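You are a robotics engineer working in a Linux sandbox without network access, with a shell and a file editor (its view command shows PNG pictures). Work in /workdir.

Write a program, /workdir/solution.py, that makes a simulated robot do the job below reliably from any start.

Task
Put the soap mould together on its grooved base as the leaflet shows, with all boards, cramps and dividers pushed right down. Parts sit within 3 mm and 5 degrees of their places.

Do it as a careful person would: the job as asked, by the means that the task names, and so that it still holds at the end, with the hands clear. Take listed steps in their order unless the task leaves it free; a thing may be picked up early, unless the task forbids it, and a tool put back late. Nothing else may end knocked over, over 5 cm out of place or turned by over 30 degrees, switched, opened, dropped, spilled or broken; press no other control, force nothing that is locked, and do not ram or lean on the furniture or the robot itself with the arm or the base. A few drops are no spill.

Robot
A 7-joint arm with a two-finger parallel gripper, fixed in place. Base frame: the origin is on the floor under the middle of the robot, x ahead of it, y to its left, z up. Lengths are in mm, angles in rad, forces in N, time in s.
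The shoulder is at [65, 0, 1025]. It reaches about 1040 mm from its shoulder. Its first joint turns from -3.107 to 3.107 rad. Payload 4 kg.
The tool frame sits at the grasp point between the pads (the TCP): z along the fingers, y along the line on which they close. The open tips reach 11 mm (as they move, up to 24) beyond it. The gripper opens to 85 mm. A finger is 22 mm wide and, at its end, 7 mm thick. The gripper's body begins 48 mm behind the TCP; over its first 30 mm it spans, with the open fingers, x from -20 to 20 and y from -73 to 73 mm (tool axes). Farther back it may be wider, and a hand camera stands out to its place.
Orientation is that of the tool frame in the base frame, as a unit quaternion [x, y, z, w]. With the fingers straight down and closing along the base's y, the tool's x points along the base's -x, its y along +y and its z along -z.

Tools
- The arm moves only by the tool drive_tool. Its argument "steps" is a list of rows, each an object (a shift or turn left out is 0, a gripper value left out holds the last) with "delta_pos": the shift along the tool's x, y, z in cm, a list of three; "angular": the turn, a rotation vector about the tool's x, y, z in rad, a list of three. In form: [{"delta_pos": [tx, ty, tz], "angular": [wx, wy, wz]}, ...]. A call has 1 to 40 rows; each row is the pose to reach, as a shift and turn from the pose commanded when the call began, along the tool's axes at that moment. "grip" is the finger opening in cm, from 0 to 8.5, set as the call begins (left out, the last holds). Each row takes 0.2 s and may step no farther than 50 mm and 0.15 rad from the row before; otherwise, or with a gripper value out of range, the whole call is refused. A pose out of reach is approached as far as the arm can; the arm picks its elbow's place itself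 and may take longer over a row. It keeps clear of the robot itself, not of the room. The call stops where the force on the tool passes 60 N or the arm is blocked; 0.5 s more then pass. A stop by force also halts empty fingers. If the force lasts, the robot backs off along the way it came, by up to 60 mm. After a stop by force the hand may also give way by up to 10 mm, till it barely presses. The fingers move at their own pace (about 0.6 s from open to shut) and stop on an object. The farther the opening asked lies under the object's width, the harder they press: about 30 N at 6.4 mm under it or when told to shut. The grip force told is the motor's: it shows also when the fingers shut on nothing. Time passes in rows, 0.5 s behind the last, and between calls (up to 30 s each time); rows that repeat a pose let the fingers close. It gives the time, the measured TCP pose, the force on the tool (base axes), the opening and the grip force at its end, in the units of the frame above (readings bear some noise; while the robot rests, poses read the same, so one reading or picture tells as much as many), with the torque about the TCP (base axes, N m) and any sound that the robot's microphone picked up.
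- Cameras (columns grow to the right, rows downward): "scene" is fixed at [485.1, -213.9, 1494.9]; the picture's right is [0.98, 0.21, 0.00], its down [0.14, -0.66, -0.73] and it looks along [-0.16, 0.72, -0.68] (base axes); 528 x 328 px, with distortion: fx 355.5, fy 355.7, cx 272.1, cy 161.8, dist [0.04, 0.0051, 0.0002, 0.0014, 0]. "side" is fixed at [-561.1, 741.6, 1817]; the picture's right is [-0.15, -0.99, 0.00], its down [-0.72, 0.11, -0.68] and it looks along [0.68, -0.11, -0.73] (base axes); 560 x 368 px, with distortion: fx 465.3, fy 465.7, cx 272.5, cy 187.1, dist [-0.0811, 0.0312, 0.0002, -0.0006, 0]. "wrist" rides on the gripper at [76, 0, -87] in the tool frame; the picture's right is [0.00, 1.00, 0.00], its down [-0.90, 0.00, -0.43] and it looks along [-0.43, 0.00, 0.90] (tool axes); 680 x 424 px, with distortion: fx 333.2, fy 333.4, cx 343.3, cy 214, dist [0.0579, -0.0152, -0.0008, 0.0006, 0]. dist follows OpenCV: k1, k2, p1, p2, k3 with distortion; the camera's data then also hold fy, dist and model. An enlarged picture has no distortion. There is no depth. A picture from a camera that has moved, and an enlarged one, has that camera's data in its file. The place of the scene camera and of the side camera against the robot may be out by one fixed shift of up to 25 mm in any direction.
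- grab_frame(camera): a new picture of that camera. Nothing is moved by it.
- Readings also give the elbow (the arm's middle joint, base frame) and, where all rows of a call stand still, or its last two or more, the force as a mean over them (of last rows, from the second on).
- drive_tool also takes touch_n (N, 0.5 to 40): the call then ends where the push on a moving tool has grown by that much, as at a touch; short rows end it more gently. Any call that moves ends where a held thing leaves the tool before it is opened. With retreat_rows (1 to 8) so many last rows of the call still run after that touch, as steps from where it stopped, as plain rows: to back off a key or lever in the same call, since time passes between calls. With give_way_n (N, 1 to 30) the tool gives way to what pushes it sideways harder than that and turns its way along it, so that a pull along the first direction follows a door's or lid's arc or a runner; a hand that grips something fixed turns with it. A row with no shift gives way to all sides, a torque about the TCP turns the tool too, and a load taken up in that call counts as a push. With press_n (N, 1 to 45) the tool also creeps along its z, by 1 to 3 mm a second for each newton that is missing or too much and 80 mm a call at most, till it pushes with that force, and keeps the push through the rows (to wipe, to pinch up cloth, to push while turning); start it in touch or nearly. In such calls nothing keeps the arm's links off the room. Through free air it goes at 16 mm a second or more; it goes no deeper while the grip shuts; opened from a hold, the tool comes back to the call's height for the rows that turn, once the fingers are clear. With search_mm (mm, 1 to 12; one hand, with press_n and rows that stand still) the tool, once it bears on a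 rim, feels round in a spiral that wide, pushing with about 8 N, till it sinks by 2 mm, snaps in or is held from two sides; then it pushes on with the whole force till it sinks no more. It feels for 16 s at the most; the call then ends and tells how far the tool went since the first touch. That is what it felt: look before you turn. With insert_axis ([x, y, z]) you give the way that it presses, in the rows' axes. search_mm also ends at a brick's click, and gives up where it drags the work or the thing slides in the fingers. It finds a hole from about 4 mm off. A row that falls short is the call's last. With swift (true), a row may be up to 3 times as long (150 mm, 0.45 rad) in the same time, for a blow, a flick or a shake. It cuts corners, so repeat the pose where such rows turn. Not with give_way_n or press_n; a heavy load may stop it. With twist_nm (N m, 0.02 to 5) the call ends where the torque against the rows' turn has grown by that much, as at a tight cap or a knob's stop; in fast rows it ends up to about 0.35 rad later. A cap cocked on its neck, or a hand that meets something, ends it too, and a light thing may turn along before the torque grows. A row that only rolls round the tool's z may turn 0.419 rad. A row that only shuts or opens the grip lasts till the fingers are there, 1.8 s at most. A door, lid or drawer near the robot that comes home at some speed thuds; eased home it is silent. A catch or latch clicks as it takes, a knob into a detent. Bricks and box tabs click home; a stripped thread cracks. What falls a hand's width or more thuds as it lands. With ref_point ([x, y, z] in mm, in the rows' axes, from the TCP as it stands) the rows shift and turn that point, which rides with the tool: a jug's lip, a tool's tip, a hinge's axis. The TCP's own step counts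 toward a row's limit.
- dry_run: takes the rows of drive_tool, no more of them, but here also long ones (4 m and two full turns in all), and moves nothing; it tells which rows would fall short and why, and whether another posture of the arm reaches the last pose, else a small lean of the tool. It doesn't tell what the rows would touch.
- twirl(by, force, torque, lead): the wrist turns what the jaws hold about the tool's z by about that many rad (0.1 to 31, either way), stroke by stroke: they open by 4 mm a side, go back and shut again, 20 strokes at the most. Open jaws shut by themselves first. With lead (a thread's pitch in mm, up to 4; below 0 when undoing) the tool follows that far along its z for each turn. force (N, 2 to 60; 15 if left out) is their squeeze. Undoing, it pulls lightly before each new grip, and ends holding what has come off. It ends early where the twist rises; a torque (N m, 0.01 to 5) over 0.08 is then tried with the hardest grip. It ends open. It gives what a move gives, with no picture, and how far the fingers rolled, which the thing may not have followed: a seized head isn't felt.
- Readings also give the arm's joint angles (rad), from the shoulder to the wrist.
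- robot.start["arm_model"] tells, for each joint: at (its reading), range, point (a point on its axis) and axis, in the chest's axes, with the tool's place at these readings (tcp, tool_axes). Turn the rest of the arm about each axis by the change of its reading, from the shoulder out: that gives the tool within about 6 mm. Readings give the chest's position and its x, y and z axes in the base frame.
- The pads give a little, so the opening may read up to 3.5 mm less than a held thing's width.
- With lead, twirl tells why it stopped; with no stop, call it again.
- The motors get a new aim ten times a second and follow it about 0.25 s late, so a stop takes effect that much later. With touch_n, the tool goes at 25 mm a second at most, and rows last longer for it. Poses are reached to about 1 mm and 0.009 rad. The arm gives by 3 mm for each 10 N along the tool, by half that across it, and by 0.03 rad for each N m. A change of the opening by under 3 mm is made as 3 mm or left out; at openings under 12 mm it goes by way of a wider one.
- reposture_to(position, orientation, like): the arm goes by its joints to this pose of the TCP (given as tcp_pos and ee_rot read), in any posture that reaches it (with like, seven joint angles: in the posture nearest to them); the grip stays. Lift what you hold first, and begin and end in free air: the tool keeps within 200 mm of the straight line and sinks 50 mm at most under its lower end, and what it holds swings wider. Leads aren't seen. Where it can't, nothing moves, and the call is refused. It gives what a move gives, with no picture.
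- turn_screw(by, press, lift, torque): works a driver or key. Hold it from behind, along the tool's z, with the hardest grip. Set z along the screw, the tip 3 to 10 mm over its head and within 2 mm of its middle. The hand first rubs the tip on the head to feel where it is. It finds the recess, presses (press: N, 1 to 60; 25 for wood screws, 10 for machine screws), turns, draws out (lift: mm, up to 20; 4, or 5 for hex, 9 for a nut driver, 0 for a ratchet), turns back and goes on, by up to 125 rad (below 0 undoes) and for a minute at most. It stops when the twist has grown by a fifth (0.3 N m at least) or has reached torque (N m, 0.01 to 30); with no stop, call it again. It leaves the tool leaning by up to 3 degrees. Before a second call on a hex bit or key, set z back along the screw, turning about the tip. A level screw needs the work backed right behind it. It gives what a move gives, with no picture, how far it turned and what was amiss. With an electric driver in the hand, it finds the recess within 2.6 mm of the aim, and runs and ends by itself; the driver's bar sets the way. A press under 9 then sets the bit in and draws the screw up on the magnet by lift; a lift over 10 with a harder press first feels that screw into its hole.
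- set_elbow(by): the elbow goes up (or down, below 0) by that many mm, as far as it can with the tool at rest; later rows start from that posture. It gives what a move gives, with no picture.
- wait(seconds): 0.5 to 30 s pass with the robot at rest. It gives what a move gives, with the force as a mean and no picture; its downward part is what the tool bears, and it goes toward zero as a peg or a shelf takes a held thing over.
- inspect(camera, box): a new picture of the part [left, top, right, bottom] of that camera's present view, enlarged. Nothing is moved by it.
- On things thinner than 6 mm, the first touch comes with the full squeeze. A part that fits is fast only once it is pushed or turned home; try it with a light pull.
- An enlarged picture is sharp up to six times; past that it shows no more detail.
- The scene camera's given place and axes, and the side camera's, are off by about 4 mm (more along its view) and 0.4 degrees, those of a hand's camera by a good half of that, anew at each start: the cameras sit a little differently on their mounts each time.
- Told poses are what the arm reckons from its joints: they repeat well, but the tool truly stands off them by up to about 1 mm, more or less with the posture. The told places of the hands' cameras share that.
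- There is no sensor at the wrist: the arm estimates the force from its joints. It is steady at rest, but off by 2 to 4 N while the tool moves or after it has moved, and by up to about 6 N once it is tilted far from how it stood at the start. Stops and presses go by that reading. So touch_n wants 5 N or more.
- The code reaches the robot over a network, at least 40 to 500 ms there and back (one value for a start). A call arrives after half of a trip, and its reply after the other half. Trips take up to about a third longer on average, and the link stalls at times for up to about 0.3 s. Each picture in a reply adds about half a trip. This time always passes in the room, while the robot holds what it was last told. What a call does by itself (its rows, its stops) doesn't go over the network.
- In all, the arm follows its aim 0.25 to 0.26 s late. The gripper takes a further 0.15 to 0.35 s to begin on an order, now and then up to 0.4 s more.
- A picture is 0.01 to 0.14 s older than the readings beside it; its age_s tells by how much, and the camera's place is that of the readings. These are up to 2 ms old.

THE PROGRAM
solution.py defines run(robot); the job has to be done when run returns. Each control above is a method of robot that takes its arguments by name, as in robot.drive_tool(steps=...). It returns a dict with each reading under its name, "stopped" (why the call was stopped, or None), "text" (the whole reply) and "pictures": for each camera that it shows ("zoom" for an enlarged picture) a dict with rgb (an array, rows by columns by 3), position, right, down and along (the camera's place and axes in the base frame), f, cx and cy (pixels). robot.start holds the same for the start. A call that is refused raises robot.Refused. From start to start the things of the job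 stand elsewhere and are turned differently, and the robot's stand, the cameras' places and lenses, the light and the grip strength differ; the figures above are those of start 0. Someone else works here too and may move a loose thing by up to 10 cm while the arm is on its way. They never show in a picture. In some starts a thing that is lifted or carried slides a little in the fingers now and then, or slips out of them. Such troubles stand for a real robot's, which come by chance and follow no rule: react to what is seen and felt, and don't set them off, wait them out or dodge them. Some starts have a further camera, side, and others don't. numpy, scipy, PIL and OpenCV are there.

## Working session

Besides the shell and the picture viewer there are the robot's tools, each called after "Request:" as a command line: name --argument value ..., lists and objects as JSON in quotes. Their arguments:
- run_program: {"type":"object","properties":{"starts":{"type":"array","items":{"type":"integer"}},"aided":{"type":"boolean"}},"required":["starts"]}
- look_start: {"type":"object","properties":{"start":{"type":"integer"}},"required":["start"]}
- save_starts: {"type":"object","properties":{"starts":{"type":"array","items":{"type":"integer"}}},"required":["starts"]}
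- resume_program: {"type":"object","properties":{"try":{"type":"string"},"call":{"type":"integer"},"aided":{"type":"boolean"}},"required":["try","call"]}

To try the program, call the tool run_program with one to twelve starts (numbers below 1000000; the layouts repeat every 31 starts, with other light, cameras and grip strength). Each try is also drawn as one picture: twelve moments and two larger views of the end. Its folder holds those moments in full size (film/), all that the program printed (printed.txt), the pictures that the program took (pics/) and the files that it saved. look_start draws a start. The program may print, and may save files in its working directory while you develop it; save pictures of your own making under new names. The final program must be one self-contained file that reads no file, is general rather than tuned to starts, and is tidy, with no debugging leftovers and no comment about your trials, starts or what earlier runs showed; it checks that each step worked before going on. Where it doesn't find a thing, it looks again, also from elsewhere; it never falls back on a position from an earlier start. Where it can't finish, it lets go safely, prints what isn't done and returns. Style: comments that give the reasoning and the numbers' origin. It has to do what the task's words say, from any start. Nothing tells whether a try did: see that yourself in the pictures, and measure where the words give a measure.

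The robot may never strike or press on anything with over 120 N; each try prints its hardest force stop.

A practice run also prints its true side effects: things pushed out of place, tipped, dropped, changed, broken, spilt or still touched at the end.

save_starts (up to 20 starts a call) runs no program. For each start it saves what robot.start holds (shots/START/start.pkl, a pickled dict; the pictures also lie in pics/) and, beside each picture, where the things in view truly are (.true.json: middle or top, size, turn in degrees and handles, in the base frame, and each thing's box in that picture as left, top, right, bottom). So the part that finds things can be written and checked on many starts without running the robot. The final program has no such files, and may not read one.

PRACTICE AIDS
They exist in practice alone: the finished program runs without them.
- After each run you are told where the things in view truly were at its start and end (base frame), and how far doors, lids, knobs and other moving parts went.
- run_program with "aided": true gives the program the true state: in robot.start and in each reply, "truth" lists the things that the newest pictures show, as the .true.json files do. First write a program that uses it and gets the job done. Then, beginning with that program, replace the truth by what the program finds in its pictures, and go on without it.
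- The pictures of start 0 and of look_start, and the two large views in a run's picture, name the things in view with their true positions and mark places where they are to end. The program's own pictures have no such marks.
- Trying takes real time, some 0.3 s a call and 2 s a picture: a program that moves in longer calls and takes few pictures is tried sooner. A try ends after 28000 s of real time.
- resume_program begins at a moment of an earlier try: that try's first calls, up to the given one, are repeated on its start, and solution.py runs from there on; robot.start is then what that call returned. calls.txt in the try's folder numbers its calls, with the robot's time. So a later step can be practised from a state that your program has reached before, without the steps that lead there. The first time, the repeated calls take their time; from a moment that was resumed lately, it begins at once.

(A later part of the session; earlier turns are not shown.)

View /workdir/tmp/a.png

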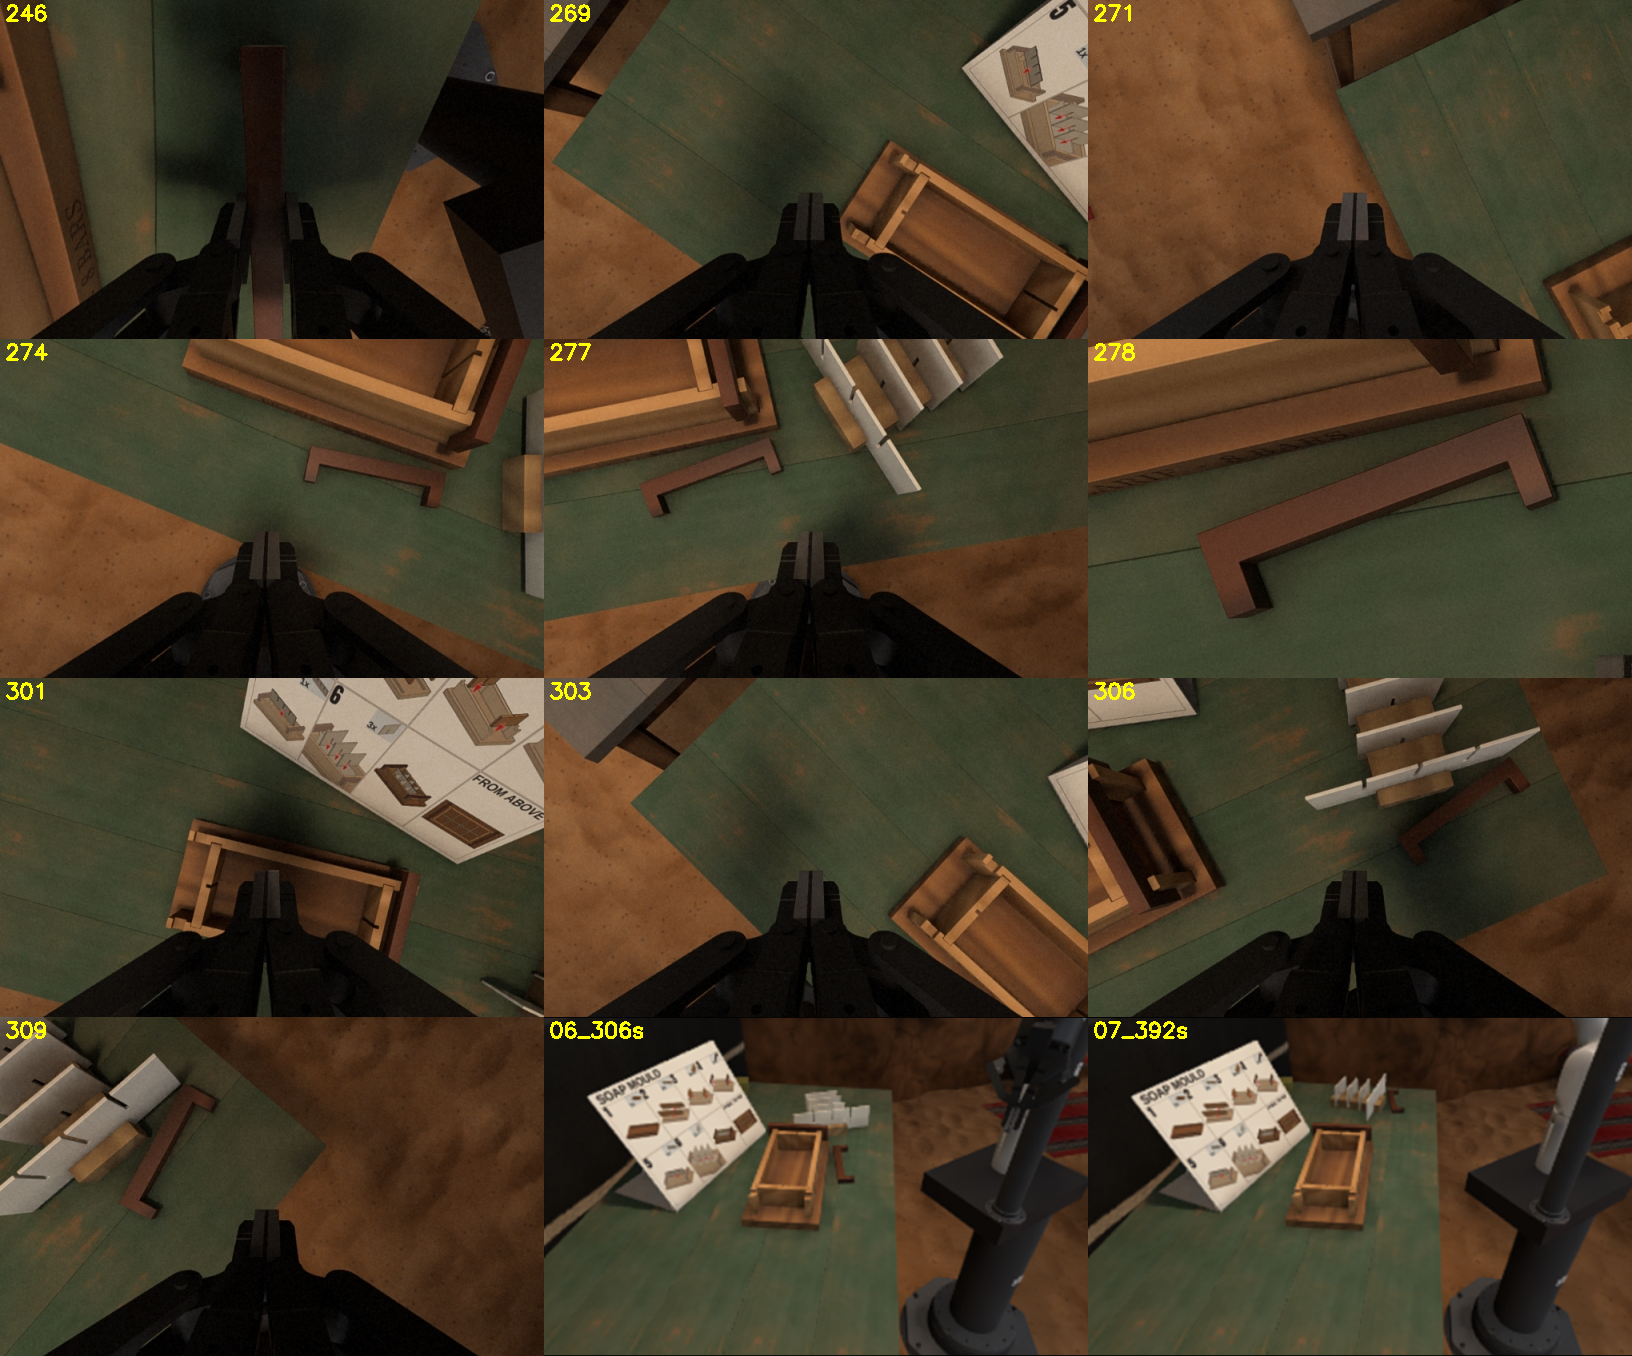

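```bash
cd /workdir && cat src/g_plan.py
```

```text
# ---------------------------------------------------------------------------------------------
# The plan: where each part goes, and how it is held on the way
# ---------------------------------------------------------------------------------------------

RIM = GROOVE_FLOOR + SIDE.height        # the top of the sides and ends, over the base's underside


class Seat:
    """A part's place on the base, and the way down to it.

    `gates` are the heights of the part's foot, from the top down, at which it enters a joint.
    The parts in the seats `bounds` hold it lengthwise, and those in `guides` crosswise. The fingers
    let go `early` by so many mm where they would otherwise meet another part.
    """

    def __init__(self, shape, place, gates, bounds=(), guides=(), early=0.0):
        self.shape, self.place, self.gates, self.floor = shape, place, gates, place[2, 3]
        self.release = self.floor + early
        self.bounds, self.guides = bounds, guides
        self.part = None
        self.checked = False    # whether that part has been seen to be right down and square

    def ways_round(self):
        return [self.place] if self.shape.one_sided else [self.place, self.place @ HALF_TURN]

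    def takes(self, base, part):
        """Whether a loose part stands on the way into this seat; if so, that way round is kept."""
        for place in self.ways_round():
            off = inverse(base.pose @ place) @ part.pose
            misses = abs(carry(off, self.shape.feet) - self.shape.feet)
            if part.upright and misses[:, :2].max() < 15 and misses[:, 2].min() < self.gates[0] - self.floor - 1:
                self.place = place
                return True
        return False

    def askew(self, base):
        """Whether its part is turned by over 2 of the 5 degrees allowed. Only a short divider is free to."""
        return self.shape is SHORT and abs(difference(base.pose @ self.place, self.part.pose)[5]) > np.radians(2)

    def bearing_points(self, base, neighbours):
        """The points of this seat's middle line that lie in the neighbours, as drawn and as the
        neighbours really sit within their own play."""
        drawn, real = [], []
        for other in neighbours:
            point = carry(self.place, ((inverse(self.place) @ other.place)[0, 3], 0, 0))
            drawn.append(np.r_[point[:2], RIM])
            real.append(carry(inverse(base.pose) @ other.part.pose @ inverse(other.place), drawn[-1]))
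        return carry(inverse(self.place), drawn), carry(inverse(self.place), real)

    def aim(self, base, z):
        """Where the part has to be, with its foot at height z, to pass midway between all."""
        along = across = yaw = 0.0
        if self.bounds:
            drawn, real = self.bearing_points(base, self.bounds)
            along = (real - drawn)[:, 0].mean()
        if self.guides:
            drawn, real = self.bearing_points(base, self.guides)
            across = real[:, 1].mean()
            if len(self.guides) == 2:
                yaw = (real[1, 1] - real[0, 1]) / (real[1, 0] - real[0, 0])
        return base.pose @ self.place @ shift(along, across, z - self.floor) @ turn(z=yaw)


def leaflet():
    """The leaflet's steps in their order, each a list of seats."""
    def both_ways(place):
        return place, HALF_TURN @ place

    def crosswise(x, z):
        return shift(x, 0, z) @ turn(z=np.pi / 2)

    floor, notch = BASE.height, GROOVE_FLOOR + NOTCH_FLOOR
    sides = [Seat(SIDE, place, [floor]) for place in both_ways(shift(0, -SIDE_Y, GROOVE_FLOOR))]
    ends = [Seat(END, place, [RIM], sides, sides) for place in both_ways(crosswise(END_X, floor))]
    cramps = [Seat(CRAMP, place, [RIM, RIM - CRAMP_LEG], sides, sides, early=3.5)
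              for place in both_ways(crosswise(CRAMP_X, notch - CRAMP_LEG))]
    long = [Seat(LONG, shift(z=floor), [RIM], ends, ends)]
    shorts = [Seat(SHORT, crosswise(x, floor), [floor + LONG.height, RIM, floor + SLOT_DEPTH],
                   sides + 2 * long, long, early=27) for x in SLOT_X]
    return [sides, ends, cramps, long, shorts]


# How far the finger tips reach under a part's top. Only their last 17 mm are slim, and a cramp
# is let go with its top just 16 mm over the end board, which leaves no room for a finger beside it.
DEPTHS = {SIDE: (30, 17), END: (28, 17), CRAMP: (15,), LONG: (28,), SHORT: (25,)}
PITCHES = (0, 0.15, -0.15, 0.3, -0.3, 0.45, -0.45, 0.65)     # of the hand, in the part's plane
GAP = 5.5           # between a part and each open finger
OFF_MIDDLE = 60     # held farther from its middle, a board turns between the pads by its weight


class Grasp:
    """A way to hold a shape; `tool` is the tool's pose in the shape's frame.

    The hand comes over the face toward which `face` turns the shape's z, and shuts along where it
    turns the y. The camera is over the end at `sign` times x, and the fingers stand `x` from the
    middle toward that end. A `skew` turns the hand about the tip of one finger, the other deeper.
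    """

    def __init__(self, shape, sign, x, pitch, depth, face=np.eye(4), skew=0.0):
        self.shape, self.x, self.pitch, self.depth = shape, x, pitch, depth
        core = shape.core
        _, self.width, height = np.ptp(carry(inverse(face), core.corners), axis=0)
        floor = shift(z=shape.height - core.height / 2) @ face @ shift(z=height / 2 - depth)
        edge = shift(y=np.sign(skew) * self.width / 2)
        self.width *= np.cos(skew)
        floor = floor @ edge @ turn(x=skew) @ shift(y=-np.sign(skew) * self.width / 2) @ turn(z=np.pi * (sign < 0))
        rise = (PAD.length / 2 - TIP_RADIUS) * abs(np.sin(pitch)) + TIP_RADIUS * (1 - np.cos(pitch))
        tips = floor @ shift(x, 0, rise) @ DOWN @ turn(y=pitch)
        self.tool = tips @ shift(z=-Hand(self.width).tip)
        self.pivot = pose(floor[:3, :3], carry(tips, (0, 0, -depth / 2)))
        # The hand's way out, for each mm that it draws off the face.
        self.out = face[:3, 2] if face[2, 2] > 0.9 else -tips[:3, 2] / np.cos(pitch)
        self.cost = 12 * abs(pitch) + 60 * abs(skew) + abs(x) / (2 if shape in TIGHT else 6) - depth / 2

    def drawn_out(self, place, by):
        return shift(*place[:3, :3] @ self.out * by)

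    def at_pick(self, arm, place):
        """The tool's pose, opening and lean at a part that stands there. Beyond its upright reach
        the hand leans across the part, which then tips toward it as the fingers shut."""
        tool, hinge, over = place @ self.tool, place @ self.pivot, self.drawn_out(place, self.depth + 10)
        roll = arm.lean(over @ tool, over @ hinge)[0]
        opening = self.width + 2 * GAP + 45 * abs(roll)
        return hinge @ turn(x=roll) @ inverse(hinge) @ tool, opening, roll

    def roll_at(self, arm, place):
        """How far the held part has to lean for the arm to bring its foot there."""
        return arm.lean(place @ self.tool, place)[0]


def grasps(shape, mount):
    """The ways to hold a shape by its top. To tell where it is lengthwise, the camera has to see an
    end, slot or groove of it; over the fingers, the picture spans slopes of -0.63 to 0.09."""
    edges = shape.edges
    marks = edges[(edges[:, 0, 2] == shape.height) & (edges[:, 0, 1] != edges[:, 1, 1]), 0]
    places = [x for x in range(-OFF_MIDDLE, OFF_MIDDLE + 1, 5) if abs(x) < shape.length / 2 - 19]
    for way in itertools.product((1, -1), places, PITCHES, DEPTHS[shape]):
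        grasp = Grasp(shape, *way)
        _, down, ahead = carry(inverse(grasp.tool @ mount), marks).T
        if ((down > -0.52 * ahead) & (down < 0)).any():
            yield grasp


def obstacles(bodies, near):
    """The points of the bodies that a hand at this point might touch."""
    points = np.concatenate([carry(body.pose, body.shape.outline) for body in bodies])
    return points[np.linalg.norm(points - near, axis=1) < 330]


def repetition(bench, tool):
    """A cost for trying a grasp again much as it has failed before."""
    return sum(150 * np.exp(-np.square(difference(tool, failed) / spread(25, 0.3)).sum()) for failed in bench.failed)


def awkwardness(arm, tool, opening, points):
    """A cost that grows as the hand comes within 6 mm of a point and as its last joint nears its stop."""
    room = clearance(Hand(opening), tool, points[points[:, 2] > tool[2, 3] - 45])
    return max(6 - room, 0) ** 2 + 10 * max(abs(arm.polar(tool)[3]) - 2.7, 0)


def choose(bench, seats, parts):
    """The seat to fill next, with the part, grasp and way round for it. Parts are shared out
    among all the open seats, so that the last one isn't left with a part that doesn't suit it."""
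    arm, shape = bench.arm, seats[0].shape
    ways = list(grasps(shape, bench.mount.value))
    if bench.straddled(parts[0]):       # the hand can't turn round then
        ways = [grasp for grasp in ways if (inverse(arm.pose) @ parts[0].pose @ grasp.tool)[1, 1] > 0]

    def pick_costs(part):
        place = part.pose
        points = obstacles(bench.but(part), carry(place, shape.middle))
        for grasp in ways:
            tool, opening, roll = grasp.at_pick(arm, place)
            yield grasp.cost + 60 * abs(roll) + awkwardness(arm, tool, opening, points) + repetition(bench, tool) / 8

    def put_costs(seat, place):
        points = obstacles(bench.but(*parts), carry(place, shape.middle))
        over, low = (place @ shift(z=z - seat.floor) for z in (seat.gates[0] + 8, seat.release + 2))
        for grasp in ways:
            yield (400 * abs(grasp.roll_at(arm, over))
                   + awkwardness(arm, low @ grasp.tool, shape.width + 2 * GAP, points))

    picks, best = {part: list(pick_costs(part)) for part in parts}, {}
    for seat in seats:
        puts = np.array([list(put_costs(seat, bench.base.pose @ place)) for place in seat.ways_round()])
        for part in parts:
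            costs = puts + picks[part]
            i, j = np.unravel_index(costs.argmin(), costs.shape)
            best[seat, part] = costs[i, j], picks[part][j], seat, part, ways[j], seat.ways_round()[i]
    shares = [[best[pair] for pair in zip(order, parts)] for order in itertools.permutations(seats)]
    share = min(shares, key=lambda moves: sum(move[0] for move in moves))
    return min(share, key=lambda move: move[1])[2:]


# ---------------------------------------------------------------------------------------------
# Setting a fallen part up again
#
# The hand can lean by 45 degrees each way, so one grasp turns a part by a quarter. One that lies
# flat is taken by its edges and stood on its end. Then it can be taken by its faces and set upright.
# ---------------------------------------------------------------------------------------------

QUARTERS = np.arange(4) * np.pi / 2
AWKWARD = 400           # a cost; a plain turn comes to about 100, one at the very end of the reach to this
HOPELESS = 1200         # and one that is some 20 mm beyond it to this
OVERHEAD = 130.0        # mm; from so high over the bench, clear of all that stands on it, a part is set down


def all_grasps(shape):
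    faces = [turn(y=angle) for angle in QUARTERS] + [turn(x=angle) for angle in QUARTERS[1::2]]
    for face in faces:
        length, width, height = np.ptp(carry(inverse(face), shape.core.corners), axis=0)
        by_edges = width > shape.width + 1
        places = np.linspace(-1, 1, 2 * int(np.sqrt(length) / 3.3) + 1) * np.clip(length / 2 - 16, 0, 100)
        depths = (max(height - 3, 5), height + 6) if by_edges else (min(height - 3, 28), 12)
        skews = (0, 0.3, -0.3) if by_edges else (0,)
        for *way, skew in itertools.product((1, -1), places, (0, 0.4, -0.4, 0.78, -0.78), depths, skews):
            yield Grasp(shape, *way, face, skew)


def strain(bench, tool, opening):
    """A cost that grows as the hand meets the bench, and as the arm nears its limits there or on
    the way up: its reach, the stops of its wrist, and the straight wrist, at which that flips over."""
    arm = bench.arm
    lowest = tool[2, 3] + (Hand(opening).boxes * tool[2, :3]).min(1).sum(1).min()
    total = 8 * max(bench.level - 3 - lowest, 0) ** 2 + 50 * np.arccos(-tool[2, 2].clip(-1, 1)) ** 8
    for at in (tool, shift(z=OVERHEAD) @ tool):
        span = np.linalg.norm(carry(at, (0, 0, -WRIST)) - arm.shoulder)
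        *_, twist, bend, spin = arm.posture(at)
        yaw = arm.polar(at)[3]
        excess = [(span + 25 - REACH) / 80, bend - 1.8, abs(yaw) - 2.8]
        excess += [abs(twist) - 1.6, abs(spin) - 2.7, abs(spin - yaw) - 2] if bend > 0.6 else [0.1, abs(yaw) - 2]
        total += 2000 * (np.maximum(excess, 0) ** 2).sum()
    return total


def brink(bench, spots):
    """A cost for working near the bench's edge: a part that topples may tumble on for 200 mm."""
    return 0.3 * np.maximum(200 - bench.ground.inland(spots), 0)


def rests(bench, part):
    """Poses to set a part down in, each with a cost for lack of room and for the work that is left."""
    arm, shape = bench.arm, part.shape
    room_at = bench.ground.room(bench.but(part))
    arcs = np.array([[arm.from_polar(bench.bearing + bearing, distance, bench.level)[:3, 3]
                      for bearing in np.arange(-1.1, 1.1, 0.03)] for distance in range(490, 670, 15)])

    def on_bench(lie):
        """The best spots, one near, one midway and one far."""
        points = carry(lie, shape.landmarks[0] - shape.middle)
        toppled = np.outer((0.7, -0.7), lie[:3, 1]) * np.ptp(points[:, 2])
        for spots in arcs.reshape(3, -1, 3):
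            costs = (1500 / (room_at(spots[:, None] + points).min(1).clip(0, 90) + 2)
                     + 50 * ~bench.over_bench(spots[:, None] + toppled).all(1) + brink(bench, spots))
            spot = np.argmin(costs + 0.01 * np.linalg.norm(spots - bench.base.pose[:3, 3], axis=1))
            yield costs[spot], shift(*spots[spot]) @ shift(z=-points[:, 2].min()) @ lie @ shift(*-shape.middle)

    def next_strain(tool):
        return min(strain(bench, tool @ turn(z=angle), 20) for angle in (0, np.pi))

    def left_flat(place):
        """It has then to be taken by its edges, with the hand leaning along it."""
        over = shift(*carry(place, shape.middle) + (0, 0, 25)) @ turn(z=heading(place)) @ DOWN
        return 250 + sum(next_strain(over @ turn(y=pitch)) for pitch in (0.78, -0.78))

    def left_on_end(place):
        """It has then to be taken by its faces, from over its top edge; if it stands on its end
        already, nothing is gained."""
        grasp = Grasp(shape, np.sign(place[2, 0]), 0, -0.78, 20)
        return 60 + 250 * (abs(part.pose[2, 0]) > 0.95) + next_strain(place @ grasp.tool)

    for yaw in np.arange(24) * np.pi / 12:
        yield from on_bench(turn(z=yaw))
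        for angle in QUARTERS[1::2]:
            yield from ((cost + left_flat(place), place) for cost, place in on_bench(turn(z=yaw) @ turn(x=angle)))
            if shape not in DIVIDERS:
                yield from ((cost + left_on_end(place), place) for cost, place in on_bench(turn(z=yaw) @ turn(y=angle)))
    if shape in DIVIDERS:
        # A divider won't stand on its end alone, but the gap between an end board and its cramp holds it.
        gap = (END_X + END.width / 2 + CRAMP_X - CRAMP.width / 2) / 2
        for x, yaw, angle in itertools.product((gap, -gap), QUARTERS[1::2], QUARTERS[1::2]):
            place = (bench.base.pose @ shift(x, 0, BASE.height + shape.length / 2) @ turn(z=yaw) @ turn(y=angle)
                     @ shift(*-shape.middle))
            yield 20 + left_on_end(place), place


def hardship(bench, part, grasp, place):
    """The cost of holding a part in some place: the arm's strain, and the lack of room for the hand."""
    opening = grasp.width + 2 * GAP
    tools = [grasp.drawn_out(place, by) @ place @ grasp.tool for by in (0, grasp.depth + 20)]
    total = strain(bench, tools[0], opening) + repetition(bench, tools[0])
    if total < HOPELESS:
        hand, others = Hand(opening), bench.but(part)
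        points = obstacles(others, tools[0][:3, 3])
        room = min(clearance(hand, tool, points) for tool in tools)
        tips = carry(tools[0], [(x, y * (opening / 2 + 7), hand.tip - 1) for x in (-10, 10) for y in (-1, 1)])
        sunk = min(clearance(body.shape, body.pose, tips) for body in others)
        total += 3 * max(4 - room, 0) ** 2 + 30 * min(sunk, 0) ** 2
    return total


def by_cost(option):
    return option[0]


def choose_rest(bench, part, picks, limit, on_end=0):
    """The least cost under a limit, with the grasp and the pose to set the part down in. The grasps
    come with their costs so far, and `on_end` is a further cost for standing the part on its end."""
    places = sorted(((cost + on_end * abs(place[2, 0]), place) for cost, place in rests(bench, part)), key=by_cost)
    least, best = limit, (None, None)
    for first, grasp in sorted(picks, key=by_cost):
        lever = grasp.pivot[:3, 3] - part.shape.middle
        for left, place in itertools.takewhile(lambda rest: first + rest[0] < least, places):
            steady = abs(lever[0]) < OFF_MIDDLE + 10 or place[2, :3] @ lever > OFF_MIDDLE     # balanced, or hanging
            if steady and (place @ grasp.tool)[2, 2] < -0.3:
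                total = first + left + hardship(bench, part, grasp, place)
                if total < least:
                    least, best = total, (grasp, place)
    return least, *best


def choose_turn(bench, part, limit):
    """The same, among all the grasps on a fallen part."""
    ways = [grasp for grasp in all_grasps(part.shape) if (part.pose @ grasp.tool)[2, 2] < -0.3
            and clearance(Hand(grasp.width + 2 * GAP), grasp.tool, part.shape.outline) > 3]
    picks = [(grasp.cost + hardship(bench, part, grasp, part.pose), grasp) for grasp in ways]
    return choose_rest(bench, part, picks, limit)


def drag_paths(bench, part):
    """The shortest ways, in up to 40 steps of 10 mm, on which a lying part slides past all other things."""
    others, points = bench.but(part), carry(part.pose, part.shape.outline[::3])
    unit = 10 * np.exp(1j * heading(part.pose))
    supported = bench.over_bench(points).mean() - 0.05
    queue, tried = [(0, [])], {0}
    for cell, path in queue:
        for new in [cell + step for step in (1, -1, 1j, -1j, 1 + 1j, 1 - 1j, 1j - 1, -1 - 1j)]:
            if new in tried or len(path) == 40:
                continue
            tried.add(new)
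            way = at_level(new * unit, 0)
            if (bench.over_bench(points + way).mean() > supported
                    and all(clearance(body.shape, body.pose, points + way) > -2.5 for body in others)):
                queue.append((new, path + [way]))
    return [path for _, path in queue if len(path) > 1]


def choose_drag(bench, part, here):
    """A way to where a lying part is clearly easier to take than at the cost `here`, if there is any.
    Places in the open and about 600 mm from the shoulder come first: there the hand can lean most freely."""
    place, room_at = part.pose, bench.ground.room(bench.but(part))
    points = carry(place, part.shape.outline[::3])

    def cost(path):
        spot, room = points.mean(0) + path[-1], room_at(points + path[-1])
        off = np.linalg.norm((spot - bench.arm.shoulder)[:2]) - 600
        return (off ** 2 / 300 + abs(len(path) - 9) + brink(bench, spot[None])[0] / 2
                + 300 * (room < 3).mean() - min(room.min(), 40))

    paths = []
    for path in sorted(drag_paths(bench, part), key=cost):
        if len(paths) < 40 and all(np.linalg.norm(path[-1] - other[-1]) > 25 for other in paths):
            paths.append(path)
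    least, best = max(0.85 * here, AWKWARD), paths[0] if paths and here >= HOPELESS else None
    for path in itertools.takewhile(lambda _: least >= AWKWARD, paths):
        there = choose_turn(bench, bench.lay(part, shift(*path[-1]) @ place), least)[0]
        if there < least:
            least, best = there, path
    bench.lay(part, place)
    return best
```

```bash
cd /workdir && cat src/f_bench.py
```

```text
# ---------------------------------------------------------------------------------------------
# The bench: what stands where
# ---------------------------------------------------------------------------------------------

# Expected errors, per axis in mm and rad.
POSTURE = spread(0.5, 0.0015)                       # of a told pose of the hand
STANDING = (5, 5, 0.1, 1e-3, 1e-3, 0.03)            # of a part on the bench, in a survey
CLOSE_UP = (1, 1, 0.02, 1e-4, 1e-4, 0.008)          # of the same, from look to look
FALLEN = spread(1.5, 0.02)                          # of a part that may lie in any way
SEATED = (0.3, 0.3, 0.1, 0.004, 0.001, 0.003)       # of a part in the mould, from look to look
PROUD = (0.3, 0.3, 1.5, 0.004, 0.012, 0.003)        # of the same, if it may not be right down
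HELD = (0.5, 0.4, 0.4, 0.002, 0.012, 0.004)         # of a part between the pads
SEEN = 0.5              # a part in its place has a support of 0.6 to 0.9, a wrong place under 0.45
LOOK_DOWN = 0.445       # the pitch of the hand at which its camera looks straight down


def leans(part):
    """The steps by which a fallen part may tip about its foot once it is let go."""
    steps = lattice(roll=(0.07, 0.035), pitch=(0.07, 0.035))
    steps[:, :3] = np.cross(steps[:, 3:], (0, 0, np.ptp(part.corners[:, 2]) / 2))
    return steps


class Bench:
    def __init__(self, arm, seats):
        self.arm, self.seats = arm, seats
        pictures = arm.robot.start["pictures"]
        self.hand = Link(arm.pose)
        self.mount = Link(inverse(arm.pose) @ camera_pose(pictures["wrist"]), spread(2.5, 0.005))
        # The fixed camera is aimed at the work, which lies about a hand's length under the shoulder.
        scene = camera_pose(pictures["scene"])
        ahead = (arm.shoulder[2] - 250 - scene[2, 3]) / scene[2, 2]
        self.bearing = arm.polar(shift(*carry(scene, (0, 0, ahead))) @ DOWN)[0]
        self.top = self.scene = self.base = self.holder = self.held = self.ground = None
        self.loose, self.fallen = [], set()
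        self.span = 0.0         # the held part's width between the pads
        self.failed = []        # poses of the tool at which a grasp came to nothing
        self.surveys = itertools.count()

    @property
    def seated(self):
        return [seat.part for seat in self.seats if seat.part]

    @property
    def missing(self):
        """The shapes of the kit whose place isn't known."""
        shapes = [seat.shape for seat in self.seats if not seat.part]
        for part in self.loose:
            shapes.remove(part.shape)
        return shapes

    @property
    def level(self):
        return self.top.value[2, 3]

    @property
    def mould(self):
        return [self.base] + self.seated

    @property
    def highest(self):
        return max(body.corners[:, 2].max() for body in self.but(self.held))

    @property
    def clear_height(self):
        """How high over the shoulder the empty hand passes all known things."""
        return self.highest + 70 - self.arm.shoulder[2] if self.base else 0

    def but(self, *bodies):
        """All known bodies but these."""
        known = self.mould + self.loose + [self.holder, self.held]
        return [body for body in known if body and body not in bodies]

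    def settle(self, seat, part):
        """Takes a part to be right down in a seat, wherever it has wandered within its play."""
        wandered = difference(self.base.pose @ seat.place, part.pose) * (1, 1, 0, 0, 0, 1)
        part.attach(self.base.links, seat.place @ offset(wandered), SEATED)
        seat.part, self.loose = part, [other for other in self.loose if other is not part]

    def lay(self, part, place):
        """Takes a part to lie anyhow at a place. Its link's axes are the bench's own."""
        part.attach([self.top], inverse(self.top.value) @ place, FALLEN, pose(place[:3, :3].T, part.shape.middle))
        self.fallen.add(part)
        return part

    def take(self, part, grasp):
        """Takes a part to be held. The pads square it up crosswise, and leave it as it is between them."""
        planned = inverse(grasp.tool) @ grasp.pivot
        within = difference(planned, inverse(self.arm.pose) @ part.pose @ grasp.pivot) * (1, 0, 1, 0, 1, 0)
        part.attach([self.hand], planned @ offset(within) @ inverse(grasp.pivot), HELD, grasp.pivot)
        self.loose.remove(part)
        self.held, self.span = part, grasp.width

    def open_seats(self, shape):
        return [seat for seat in self.seats if seat.shape is shape and not seat.part]

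    def seat_under(self, part):
        """The open seat that a part has already entered, if any."""
        return next((seat for seat in self.open_seats(part.shape) if seat.takes(self.base, part)), None)

    def over_bench(self, points):
        return not self.ground or self.ground.inland(points) > 5

    def on_base(self, part):
        points = carry(part.pose, part.shape.outline) * (1, 1, 0) + (0, 0, self.level + 8)
        return clearance(BASE, self.base.pose, points) < -3

    def next_parts(self, shape):
        """The loose parts to go on with, for seats of this shape. Any that has fallen onto the base
        or against something comes first, from the top down; one that lies flat can wait for room."""
        parts = [part for part in self.loose if part.shape is shape]
        urgent = [part for part in self.fallen.intersection(self.loose)
                  if (part in parts or self.on_base(part) and not self.seat_under(part))
                  and part.corners[:, 2].max() > self.level + part.shape.width + 4]
        if urgent:
            return [max(urgent, key=lambda part: (not self.seat_under(part), part.corners[:, 2].mean()))]
        return [part for part in parts if part.upright] or parts

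    def straddled(self, part):
        """Whether the open fingers stand on both sides of a part."""
        return clearance(part.shape, part.pose, [carry(self.arm.pose, (0, 0, Hand(self.arm.opening).tip - 2))]) < 3

    def tool_for(self, place):
        """The tool's pose that brings the held part to a place."""
        return place @ inverse(chained(self.held.links[1:])[-1])

    def look(self):
        picture = self.arm.robot.grab_frame(camera="wrist")["pictures"]["wrist"]
        # The camera's told place is finer than the reading of the tool's pose.
        self.hand.value = self.arm.pose = camera_pose(picture) @ inverse(self.mount.expected)
        return View(picture, [Link(self.arm.pose, POSTURE), self.mount], [self.arm.hand])

    def enlarge(self, whole, points, times):
        """The part of a view round these points, enlarged by so many times at the most."""
        pixels = whole.project(points)[0]
        share = np.clip((np.ptp(pixels, axis=0) / whole.size).max(), 1 / times, 1)
        half = (whole.size * share / 2).astype(int)
        middle = np.clip((pixels.min(0) + pixels.max(0)) // 2, half, whole.size - half).astype(int)
        camera, screens = ("scene", self.arm.limbs) if whole is self.scene else ("wrist", [self.arm.hand])
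        reply = self.arm.robot.inspect(camera=camera, box=np.r_[middle - half, middle + half].tolist())
        picture = reply["pictures"]["zoom"]
        aside = Link(inverse(camera_pose(whole.picture)) @ camera_pose(picture))
        return View(picture, whole.links + [aside], screens)

    # -- Surveys ------------------------------------------------------------------------------

    def view_from(self, bearing, distance, height, yaw=0.0, pitch=LOOK_DOWN):
        """A view from so far round from the shoulder, so far out and at least so high over it."""
        arm = self.arm
        z = arm.shoulder[2] + max(height, self.clear_height)
        with contextlib.suppress(OutOfReach):       # a view from near there does as well
            if arm.pose[2, 3] < z - 50:
                arm.swing(shift(z=z - 30 - arm.pose[2, 3]) @ arm.pose)
            arm.untwist()
            arm.swing(arm.from_polar(bearing, distance, z, yaw, 0, pitch), opening=None if self.scene else 85)
        return self.look()

    def look_round(self, *bodies):
        """Enlarged views of some bodies from their left and right, and by the fixed camera."""
        corners = np.concatenate([body.corners for body in bodies])
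        bearing, distance = self.arm.polar(shift(*corners.mean(0)) @ DOWN)[:2]
        frame = corners + 25 * np.sign(corners - corners.mean(0))
        views = [self.enlarge(self.view_from(bearing + aside / distance, distance - 90, -50), frame, 3)
                 for aside in (130, -130)]
        return views + [self.enlarge(self.scene, frame, 6)]

    def survey(self):
        """Finds the base and the parts. A view covers about 600 by 300 mm, so two arcs
        of them cover the arm's reach. If something is missing, more views are taken, and a
        fainter match will do."""
        height = max(50, self.clear_height)
        stops = [(b, 420, height) for b in (0.75, 0.25, -0.25, -0.75)]
        stops += [(b, 650, height) for b in (-0.75, -0.25, 0.25, 0.75)]
        if not self.scene:
            # Views with the hand turned far both ways tell how the camera truly sits on it.
            stops += [(0.25, 600, 15, 1.3, 0.2), (-0.25, 600, 15, -1.3, 0.2)]
        more = [(b, 780, height) for b in (0.55, 1.0)] + [(b, 560, height) for b in (1.1, 0.5, 0, -0.5, -1.1)]
        more += [(b, 420, height, 0, 0.1) for b in (-0.7, 0, 0.7)]      # back toward the robot
        views, middle = [], self.bearing + 0.2 * np.sin(2.4 * next(self.surveys))      # each time from elsewhere
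        for round_, least in ((stops, SEEN + 0.1), (more, SEEN + 0.05)):
            views += [self.view_from(middle + bearing, *rest) for bearing, *rest in round_]
            if self.find_base(views):
                self.find_parts(views, least)
                if not self.missing:
                    break
        if not self.base or support(views, [self.base], self.but(self.base))[0] < SEEN:
            raise Trouble("the base is not to be seen")
        self.bearing = self.arm.polar(self.base.pose @ DOWN)[0]
        if not self.scene:
            self.ground = Ground(views, self.level, self.but())
            self.top.expect(self.top.value, spread(0.7, 0.002))
            self.place_scene_camera()
        self.loose = [part for part in self.loose if part not in self.fallen or self.examine(part)]

    def place_scene_camera(self):
        """The fixed camera may be 30 mm off its told place; the known things tell where it is."""
        picture = self.arm.robot.grab_frame(camera="scene")["pictures"]["scene"]
        link = Link(inverse(self.top.value) @ camera_pose(picture), spread(15, 0.007))
        self.scene, bodies = View(picture, [self.top, link], self.arm.limbs), self.but()
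        steps = lattice(x=(42, 1.5), y=(42, 1.5), z=(30, 10))
        link.value = link.value @ offset(search([self.scene], bodies, link, steps)[0])
        fit([self.scene], bodies, [link], reach=4)
        views = [self.enlarge(self.scene, np.concatenate([body.corners for body in some]), 6)
                 for some in (bodies, [self.base])]
        fit(views, bodies, [link], reach=2)

    def adjust(self, views, bodies, reach):
        """Fits the bodies, and with them the errors in the told poses of the views."""
        links = [body.link for body in bodies] + [view.links[0] for view in views]
        fit(views, bodies, links, self.but(*bodies), reach)

    def calibrate(self, views, bodies, reach):
        """The same, and the bench's height and the camera's place on the hand as well. The
        finger pads, which the camera sees, tie it to the tool."""
        fingers = Link(np.eye(4), spread(0.3, 0.002))
        pads = [Body(PAD, [fingers, Link(shift(0, sign * (self.arm.opening + PAD.width) / 2,
                                               Hand(self.arm.opening).tip - PAD.height))])
                for sign in (-1, 1)]
        own = [View(view.picture, [self.mount]) for view in views[::4]]
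        links = [body.link for body in bodies] + [view.links[0] for view in views]
        fit(own, pads, [self.mount], reach=3)
        fit(views + own, bodies + pads, links + [self.top, self.mount, fingers], reach=reach)

    def find_base(self, views):
        if self.base:
            self.adjust(views, self.mould, 3)
            if support(views, [self.base], self.seated)[0] > SEEN:
                return True
        # The bench's height is unknown at first: the one at which the views agree is taken.
        levels = [self.level] if self.base else self.arm.shoulder[2] - np.arange(230, 340, 8)
        faces = [face for z in levels for face in top_faces(views, BASE.length, BASE.width, z + BASE.height)]
        for _, face in sorted(faces, key=lambda face: -face[0])[:4]:
            place = face @ shift(z=-BASE.height)
            if self.base:
                if abs(wrap(heading(place) - heading(self.base.pose))) > np.pi / 2:
                    place = place @ HALF_TURN
                self.base.link.expect(inverse(self.top.value) @ place, STANDING)
                base = self.base
                self.adjust(views, [base], 4)
            else:
                self.top = Link(shift(*place[:3, 3]), (0.01, 0.01, 10, 1e-3, 1e-3, 1e-5))
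                base = self.stand(BASE, place)
                self.calibrate(views, [base], 6)
            if support(views, [base], self.seated)[0] > SEEN:
                self.base = base
                return True
        return False

    def stand(self, shape, place):
        return Body(shape, [self.top, Link(inverse(self.top.value) @ place, STANDING)])

    def find_parts(self, views, least):
        """First the parts that clearly stand, the long ones before the short ones that would also
        match a stretch of them. Then those that lie as they did, and the rest among the edges left over."""
        lain, self.loose = self.fallen.intersection(self.loose), []
        for shape in sorted(set(self.missing), key=lambda shape: -shape.length):
            self.accept(views, self.standing(views, shape), SEEN + 0.15)
        self.find_holder(views)
        (self.adjust if self.scene else self.calibrate)(views, self.but(), 2)
        self.accept(views, [part for part in lain if self.refit(views, part, leans(part))], SEEN + 0.1)
        for shape in self.missing:
            self.find_stray(views, shape, least)
        for seat in self.seats:
            if seat.part and support(views, [seat.part], self.but(seat.part))[0] < SEEN:
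                part, seat.part = seat.part, None
                if self.find_stray(views, seat.shape, SEEN + 0.1):
                    seat.checked = False
                else:       # it is only hidden, then
                    seat.part = part

    def standing(self, views, shape):
        """Guesses at a part that stands on the bench or, if it is a divider, in the holder."""
        white = shape in DIVIDERS
        z = self.level + shape.height + RACK_FLOOR * white
        for face in top_faces(views, shape.length, shape.width, z, white, 8):
            body = self.stand(shape, face[1] @ shift(z=-shape.height))
            link, others = body.link, self.but()
            fit(views, [body], [link], others, 3)
            # Only its few short edges tell where a board is lengthwise, and the fit may miss them.
            link.value = link.value @ offset(search(views, [body], link, lattice(x=(8, 0.25)), others)[0])
            if shape.one_sided:
                face_grooves(views, body)
            yield body

    def entered(self, views, shape):
        """Guesses at a part that stands on its way into an open seat."""
        for seat in self.open_seats(shape):
            half = (seat.gates[0] - seat.floor) / 2
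            body = self.lay(Body(shape, [self.top]), self.base.pose @ seat.place @ shift(z=half))
            step = search(views, [body], body.link, lattice(z=(half + 1, 0.5)), self.but())[0]
            body.link.expect(body.link.value @ offset(step), FALLEN)
            self.refit(views, body, leans(body)[::2])
            yield body

    def lying(self, views, shape):
        """Guesses at a part that lies anyhow, on the bench or on other things. None has fallen before
        the first survey, and what wasn't bare bench then is no part: the leaflet has drawings of them."""
        if not self.ground:
            return
        others, places = self.but(), []

        def rests(place, mm):
            points = carry(place, shape.outline)
            gaps = [points[:, 2].min() - self.level] + [clearance(body.shape, body.pose, points) for body in others]
            return abs(min(gaps)) < mm and self.over_bench(carry(place, [shape.middle]))

        for place in leaning_places(views, shape, self.level, self.over_bench):
            apart = [np.linalg.norm(carry(place - other, shape.middle)) for other in places]
            if len(places) < 8 and min(apart, default=99) > 4 and rests(place, 10):
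                places.append(place)
        for place in (*places, *flat_places(views, shape, self.level)):
            body = self.lay(Body(shape, [self.top]), place)
            fit(views, [body], [body.link], others, 3)
            if rests(body.pose, 4):
                yield body

    def accept(self, views, guesses, least):
        """Takes the best guesses for missing parts, and tells whether there were any."""
        count = len(self.loose)
        rated = [(*support(views, [body], self.but(), 0.5), body) for body in guesses]
        for shown, amount, body in sorted(rated, key=lambda entry: (0.45 - entry[0]) * entry[1]):
            if (body.shape in self.missing and shown > least and amount > 12
                    and not any(body.overlaps(other) for other in self.but())):
                self.loose.append(body)
        return len(self.loose) > count

    def find_stray(self, views, shape, least):
        if shape not in self.missing:
            return False
        views = [view.without(self.but()) for view in views]
        standing = list(self.standing(views, shape))
        faint = [body for body in standing if self.over_bench(body.pose[None, :3, 3])]
        return (self.accept(views, standing, SEEN + 0.15)
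                or self.accept(views, [*faint, *self.entered(views, shape), *self.lying(views, shape)], least))

    def find_holder(self, views):
        """The holder is where it was, or stands across the dividers with each of them in a slot."""
        places = [body.pose @ turn(z=np.pi / 2) @ shift(x, 0, -RACK_FLOOR)
                  for body in self.loose if body.shape in DIVIDERS for x in RACK_X]
        guesses = [self.stand(HOLDER, place) for place in places[:len(RACK_X)]] + [self.holder] * bool(self.holder)
        others = self.but(self.holder)
        for guess in guesses:
            fit(views, [guess], [guess.link], others, 3)
        self.holder = max(guesses, key=lambda guess: support(views, [guess], others)[0], default=None)

    def refit(self, views, body, steps):
        """Fits a body anew after each of these steps of its link, and keeps the best outcome if that
        shows in the views. Long edges leave a board free to roll, so one fit may well go astray."""
        link, others, rated = body.link, self.but(body), []
        last, error = link.value, link.spread
        for step in steps:
            link.expect(last @ offset(step), spread(8, 0.1))
            for reach in (7, 1.5):
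                fit(views, [body], [link], others, reach)
            shown, amount = support(views, [body], others, 0.6)
            rated.append(((shown - SEEN) * amount, link.value))
        score, best = max(rated, key=lambda entry: entry[0])
        link.expect(best if score > 2 else last, error)
        return score > 2

    def examine(self, part):
        """Measures a fallen part in enlarged views from both sides. Only these show by its grooves
        and slots which way round it lies. An end board is alike both ways up, and so is a short
        divider with its slot hidden in the mould."""
        views = self.look_round(part)
        part.attach([], part.pose, FALLEN, shift(*part.shape.middle))
        flips = np.pi * np.eye(4, 6, 3)
        rounds = flips, lattice(y=(6, 6), roll=(0.4, 0.2)), lattice(x=(30, 10)), flips
        found = [self.refit(views, part, steps) for steps in rounds]
        over = Body(part.shape, [Link(part.pose @ shift(z=part.shape.height) @ turn(y=np.pi))])
        alike = part.shape is END or part.shape is SHORT and self.seat_under(over)
        self.lay(part, over.pose if alike and over.pose[2, 2] > 0 else part.pose)
        return any(found)

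    # -- Close looks --------------------------------------------------------------------------

    def look_at(self, *bodies):
        """The hand's camera lies in a held part's plane, and tells best where it is crosswise. The
        fixed camera sees it from aside, with its height and pitch."""
        wrist = self.look()
        corners = np.concatenate([body.corners for body in bodies])
        return [wrist, self.enlarge(self.scene, corners + 12 * np.sign(corners - corners.mean(0)), 6)]

    def track(self, views, bodies, *lattices, beside=()):
        """Fits bodies where they were last known, and tells whether they are there; those `beside` them
        are fitted along as a reference. The first body carries the rest. It is moved by a step of each
        lattice only if that matches the pictures clearly better."""
        fitted = [*bodies, *beside]
        first, links, others = bodies[0].link, [body.link for body in fitted], self.but(*bodies)
        if bodies[0] is not self.held:      # the bench seems to move as the error of the told pose changes
            links.append(self.top)

        def state():
            return first.expected, [link.value for link in links]

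        def restore(expected, values):
            first.expected = expected
            for link, value in zip(links, values):
                link.value = value

        def settle():
            fit(views, fitted, links, self.but(*fitted), 1.0)
            shown, amount = support(views, bodies, others)
            return shown * (amount > 3), state()

        before, guess = state(), first.value
        shown, best = settle()
        for steps in lattices:
            restore(*before)
            first.value = guess
            step, gain = search(views, bodies, first, steps, others)
            if gain > 2:
                guess = guess @ offset(step)
        if guess is not before[1][0]:
            first.expect(guess, first.spread)
            moved = settle()
            if moved[0] > shown + 0.03:
                shown, best = moved
        restore(*(best if shown > SEEN else before))
        return shown > SEEN

    def see_part(self, part):
        views = self.look_at(part) if part in self.fallen else [self.look()]
        part.link.spread = np.array(FALLEN if part in self.fallen else CLOSE_UP)
        if not (self.track(views, [part], lattice(x=(5, 0.5), y=(4, 0.5), yaw=(0.015, 0.005)))
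                or part in self.fallen and self.refit(views, part, leans(part))):
            raise Trouble(f"the {part.shape.name} is no longer where it was")

    def see_mould(self, views):
        self.base.link.expect(self.base.link.value, CLOSE_UP)
        for seat in self.seats:
            if seat.part:
                self.settle(seat, seat.part)
        steps = lattice(x=(4, 0.5), y=(4, 0.5), yaw=(0.012, 0.004))
        # All but the base and the sides may ride up with a divider that is lifted, and the sides may lean.
        if not any(self.track(views, bodies, steps) for bodies in (self.mould, self.mould[:3], [self.base])):
            raise Trouble("the base is no longer where it was")

    def see_seated(self, views, seat):
        """How far each end of the part in a seat stands proud; without bound if it isn't seen there."""
        part, angles = seat.part, np.divide((15, 1), seat.shape.length)
        part.link.spread = np.array(PROUD)
        # A part that is caught at one end tips, which shifts its top lengthwise; a short divider swivels instead.
        play = {"yaw": angles} if seat.shape is SHORT else {"x": (3, 1)}
        steps = lattice(y=(1.5, 0.75), z=(7, 0.5), pitch=angles, **play) + (0, 0, 5, 0, 0, 0)
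        if not self.track(views, [part], steps, beside=[body for body in self.mould if body is not part]):
            return np.full(2, np.inf)
        return carry(inverse(self.base.pose) @ part.pose, part.shape.feet)[:, 2] - seat.floor

    def see_held(self, views):
        """A part may slide and turn between the pads: its long edges tell how far down and round,
        and then its ends how far along."""
        # The opening reads up to 3.5 mm under the part's width; any other means it has flipped over or is lost.
        if self.arm.empty or abs(self.arm.opening - self.span) > 5:
            raise Trouble(f"the {self.held.shape.name} is not rightly in the fingers")
        steps = lattice(z=(25, 0.5), pitch=(0.2, 0.005)), lattice(x=(20, 0.25), z=(1.5, 0.5), pitch=(0.015, 0.005))
        if not (self.track(views, [self.held], *steps)
                or self.refit(views, self.held, lattice(z=(8, 8), pitch=(1.3, 0.065)))):
            raise Trouble(f"the {self.held.shape.name} has shifted in the fingers")
```

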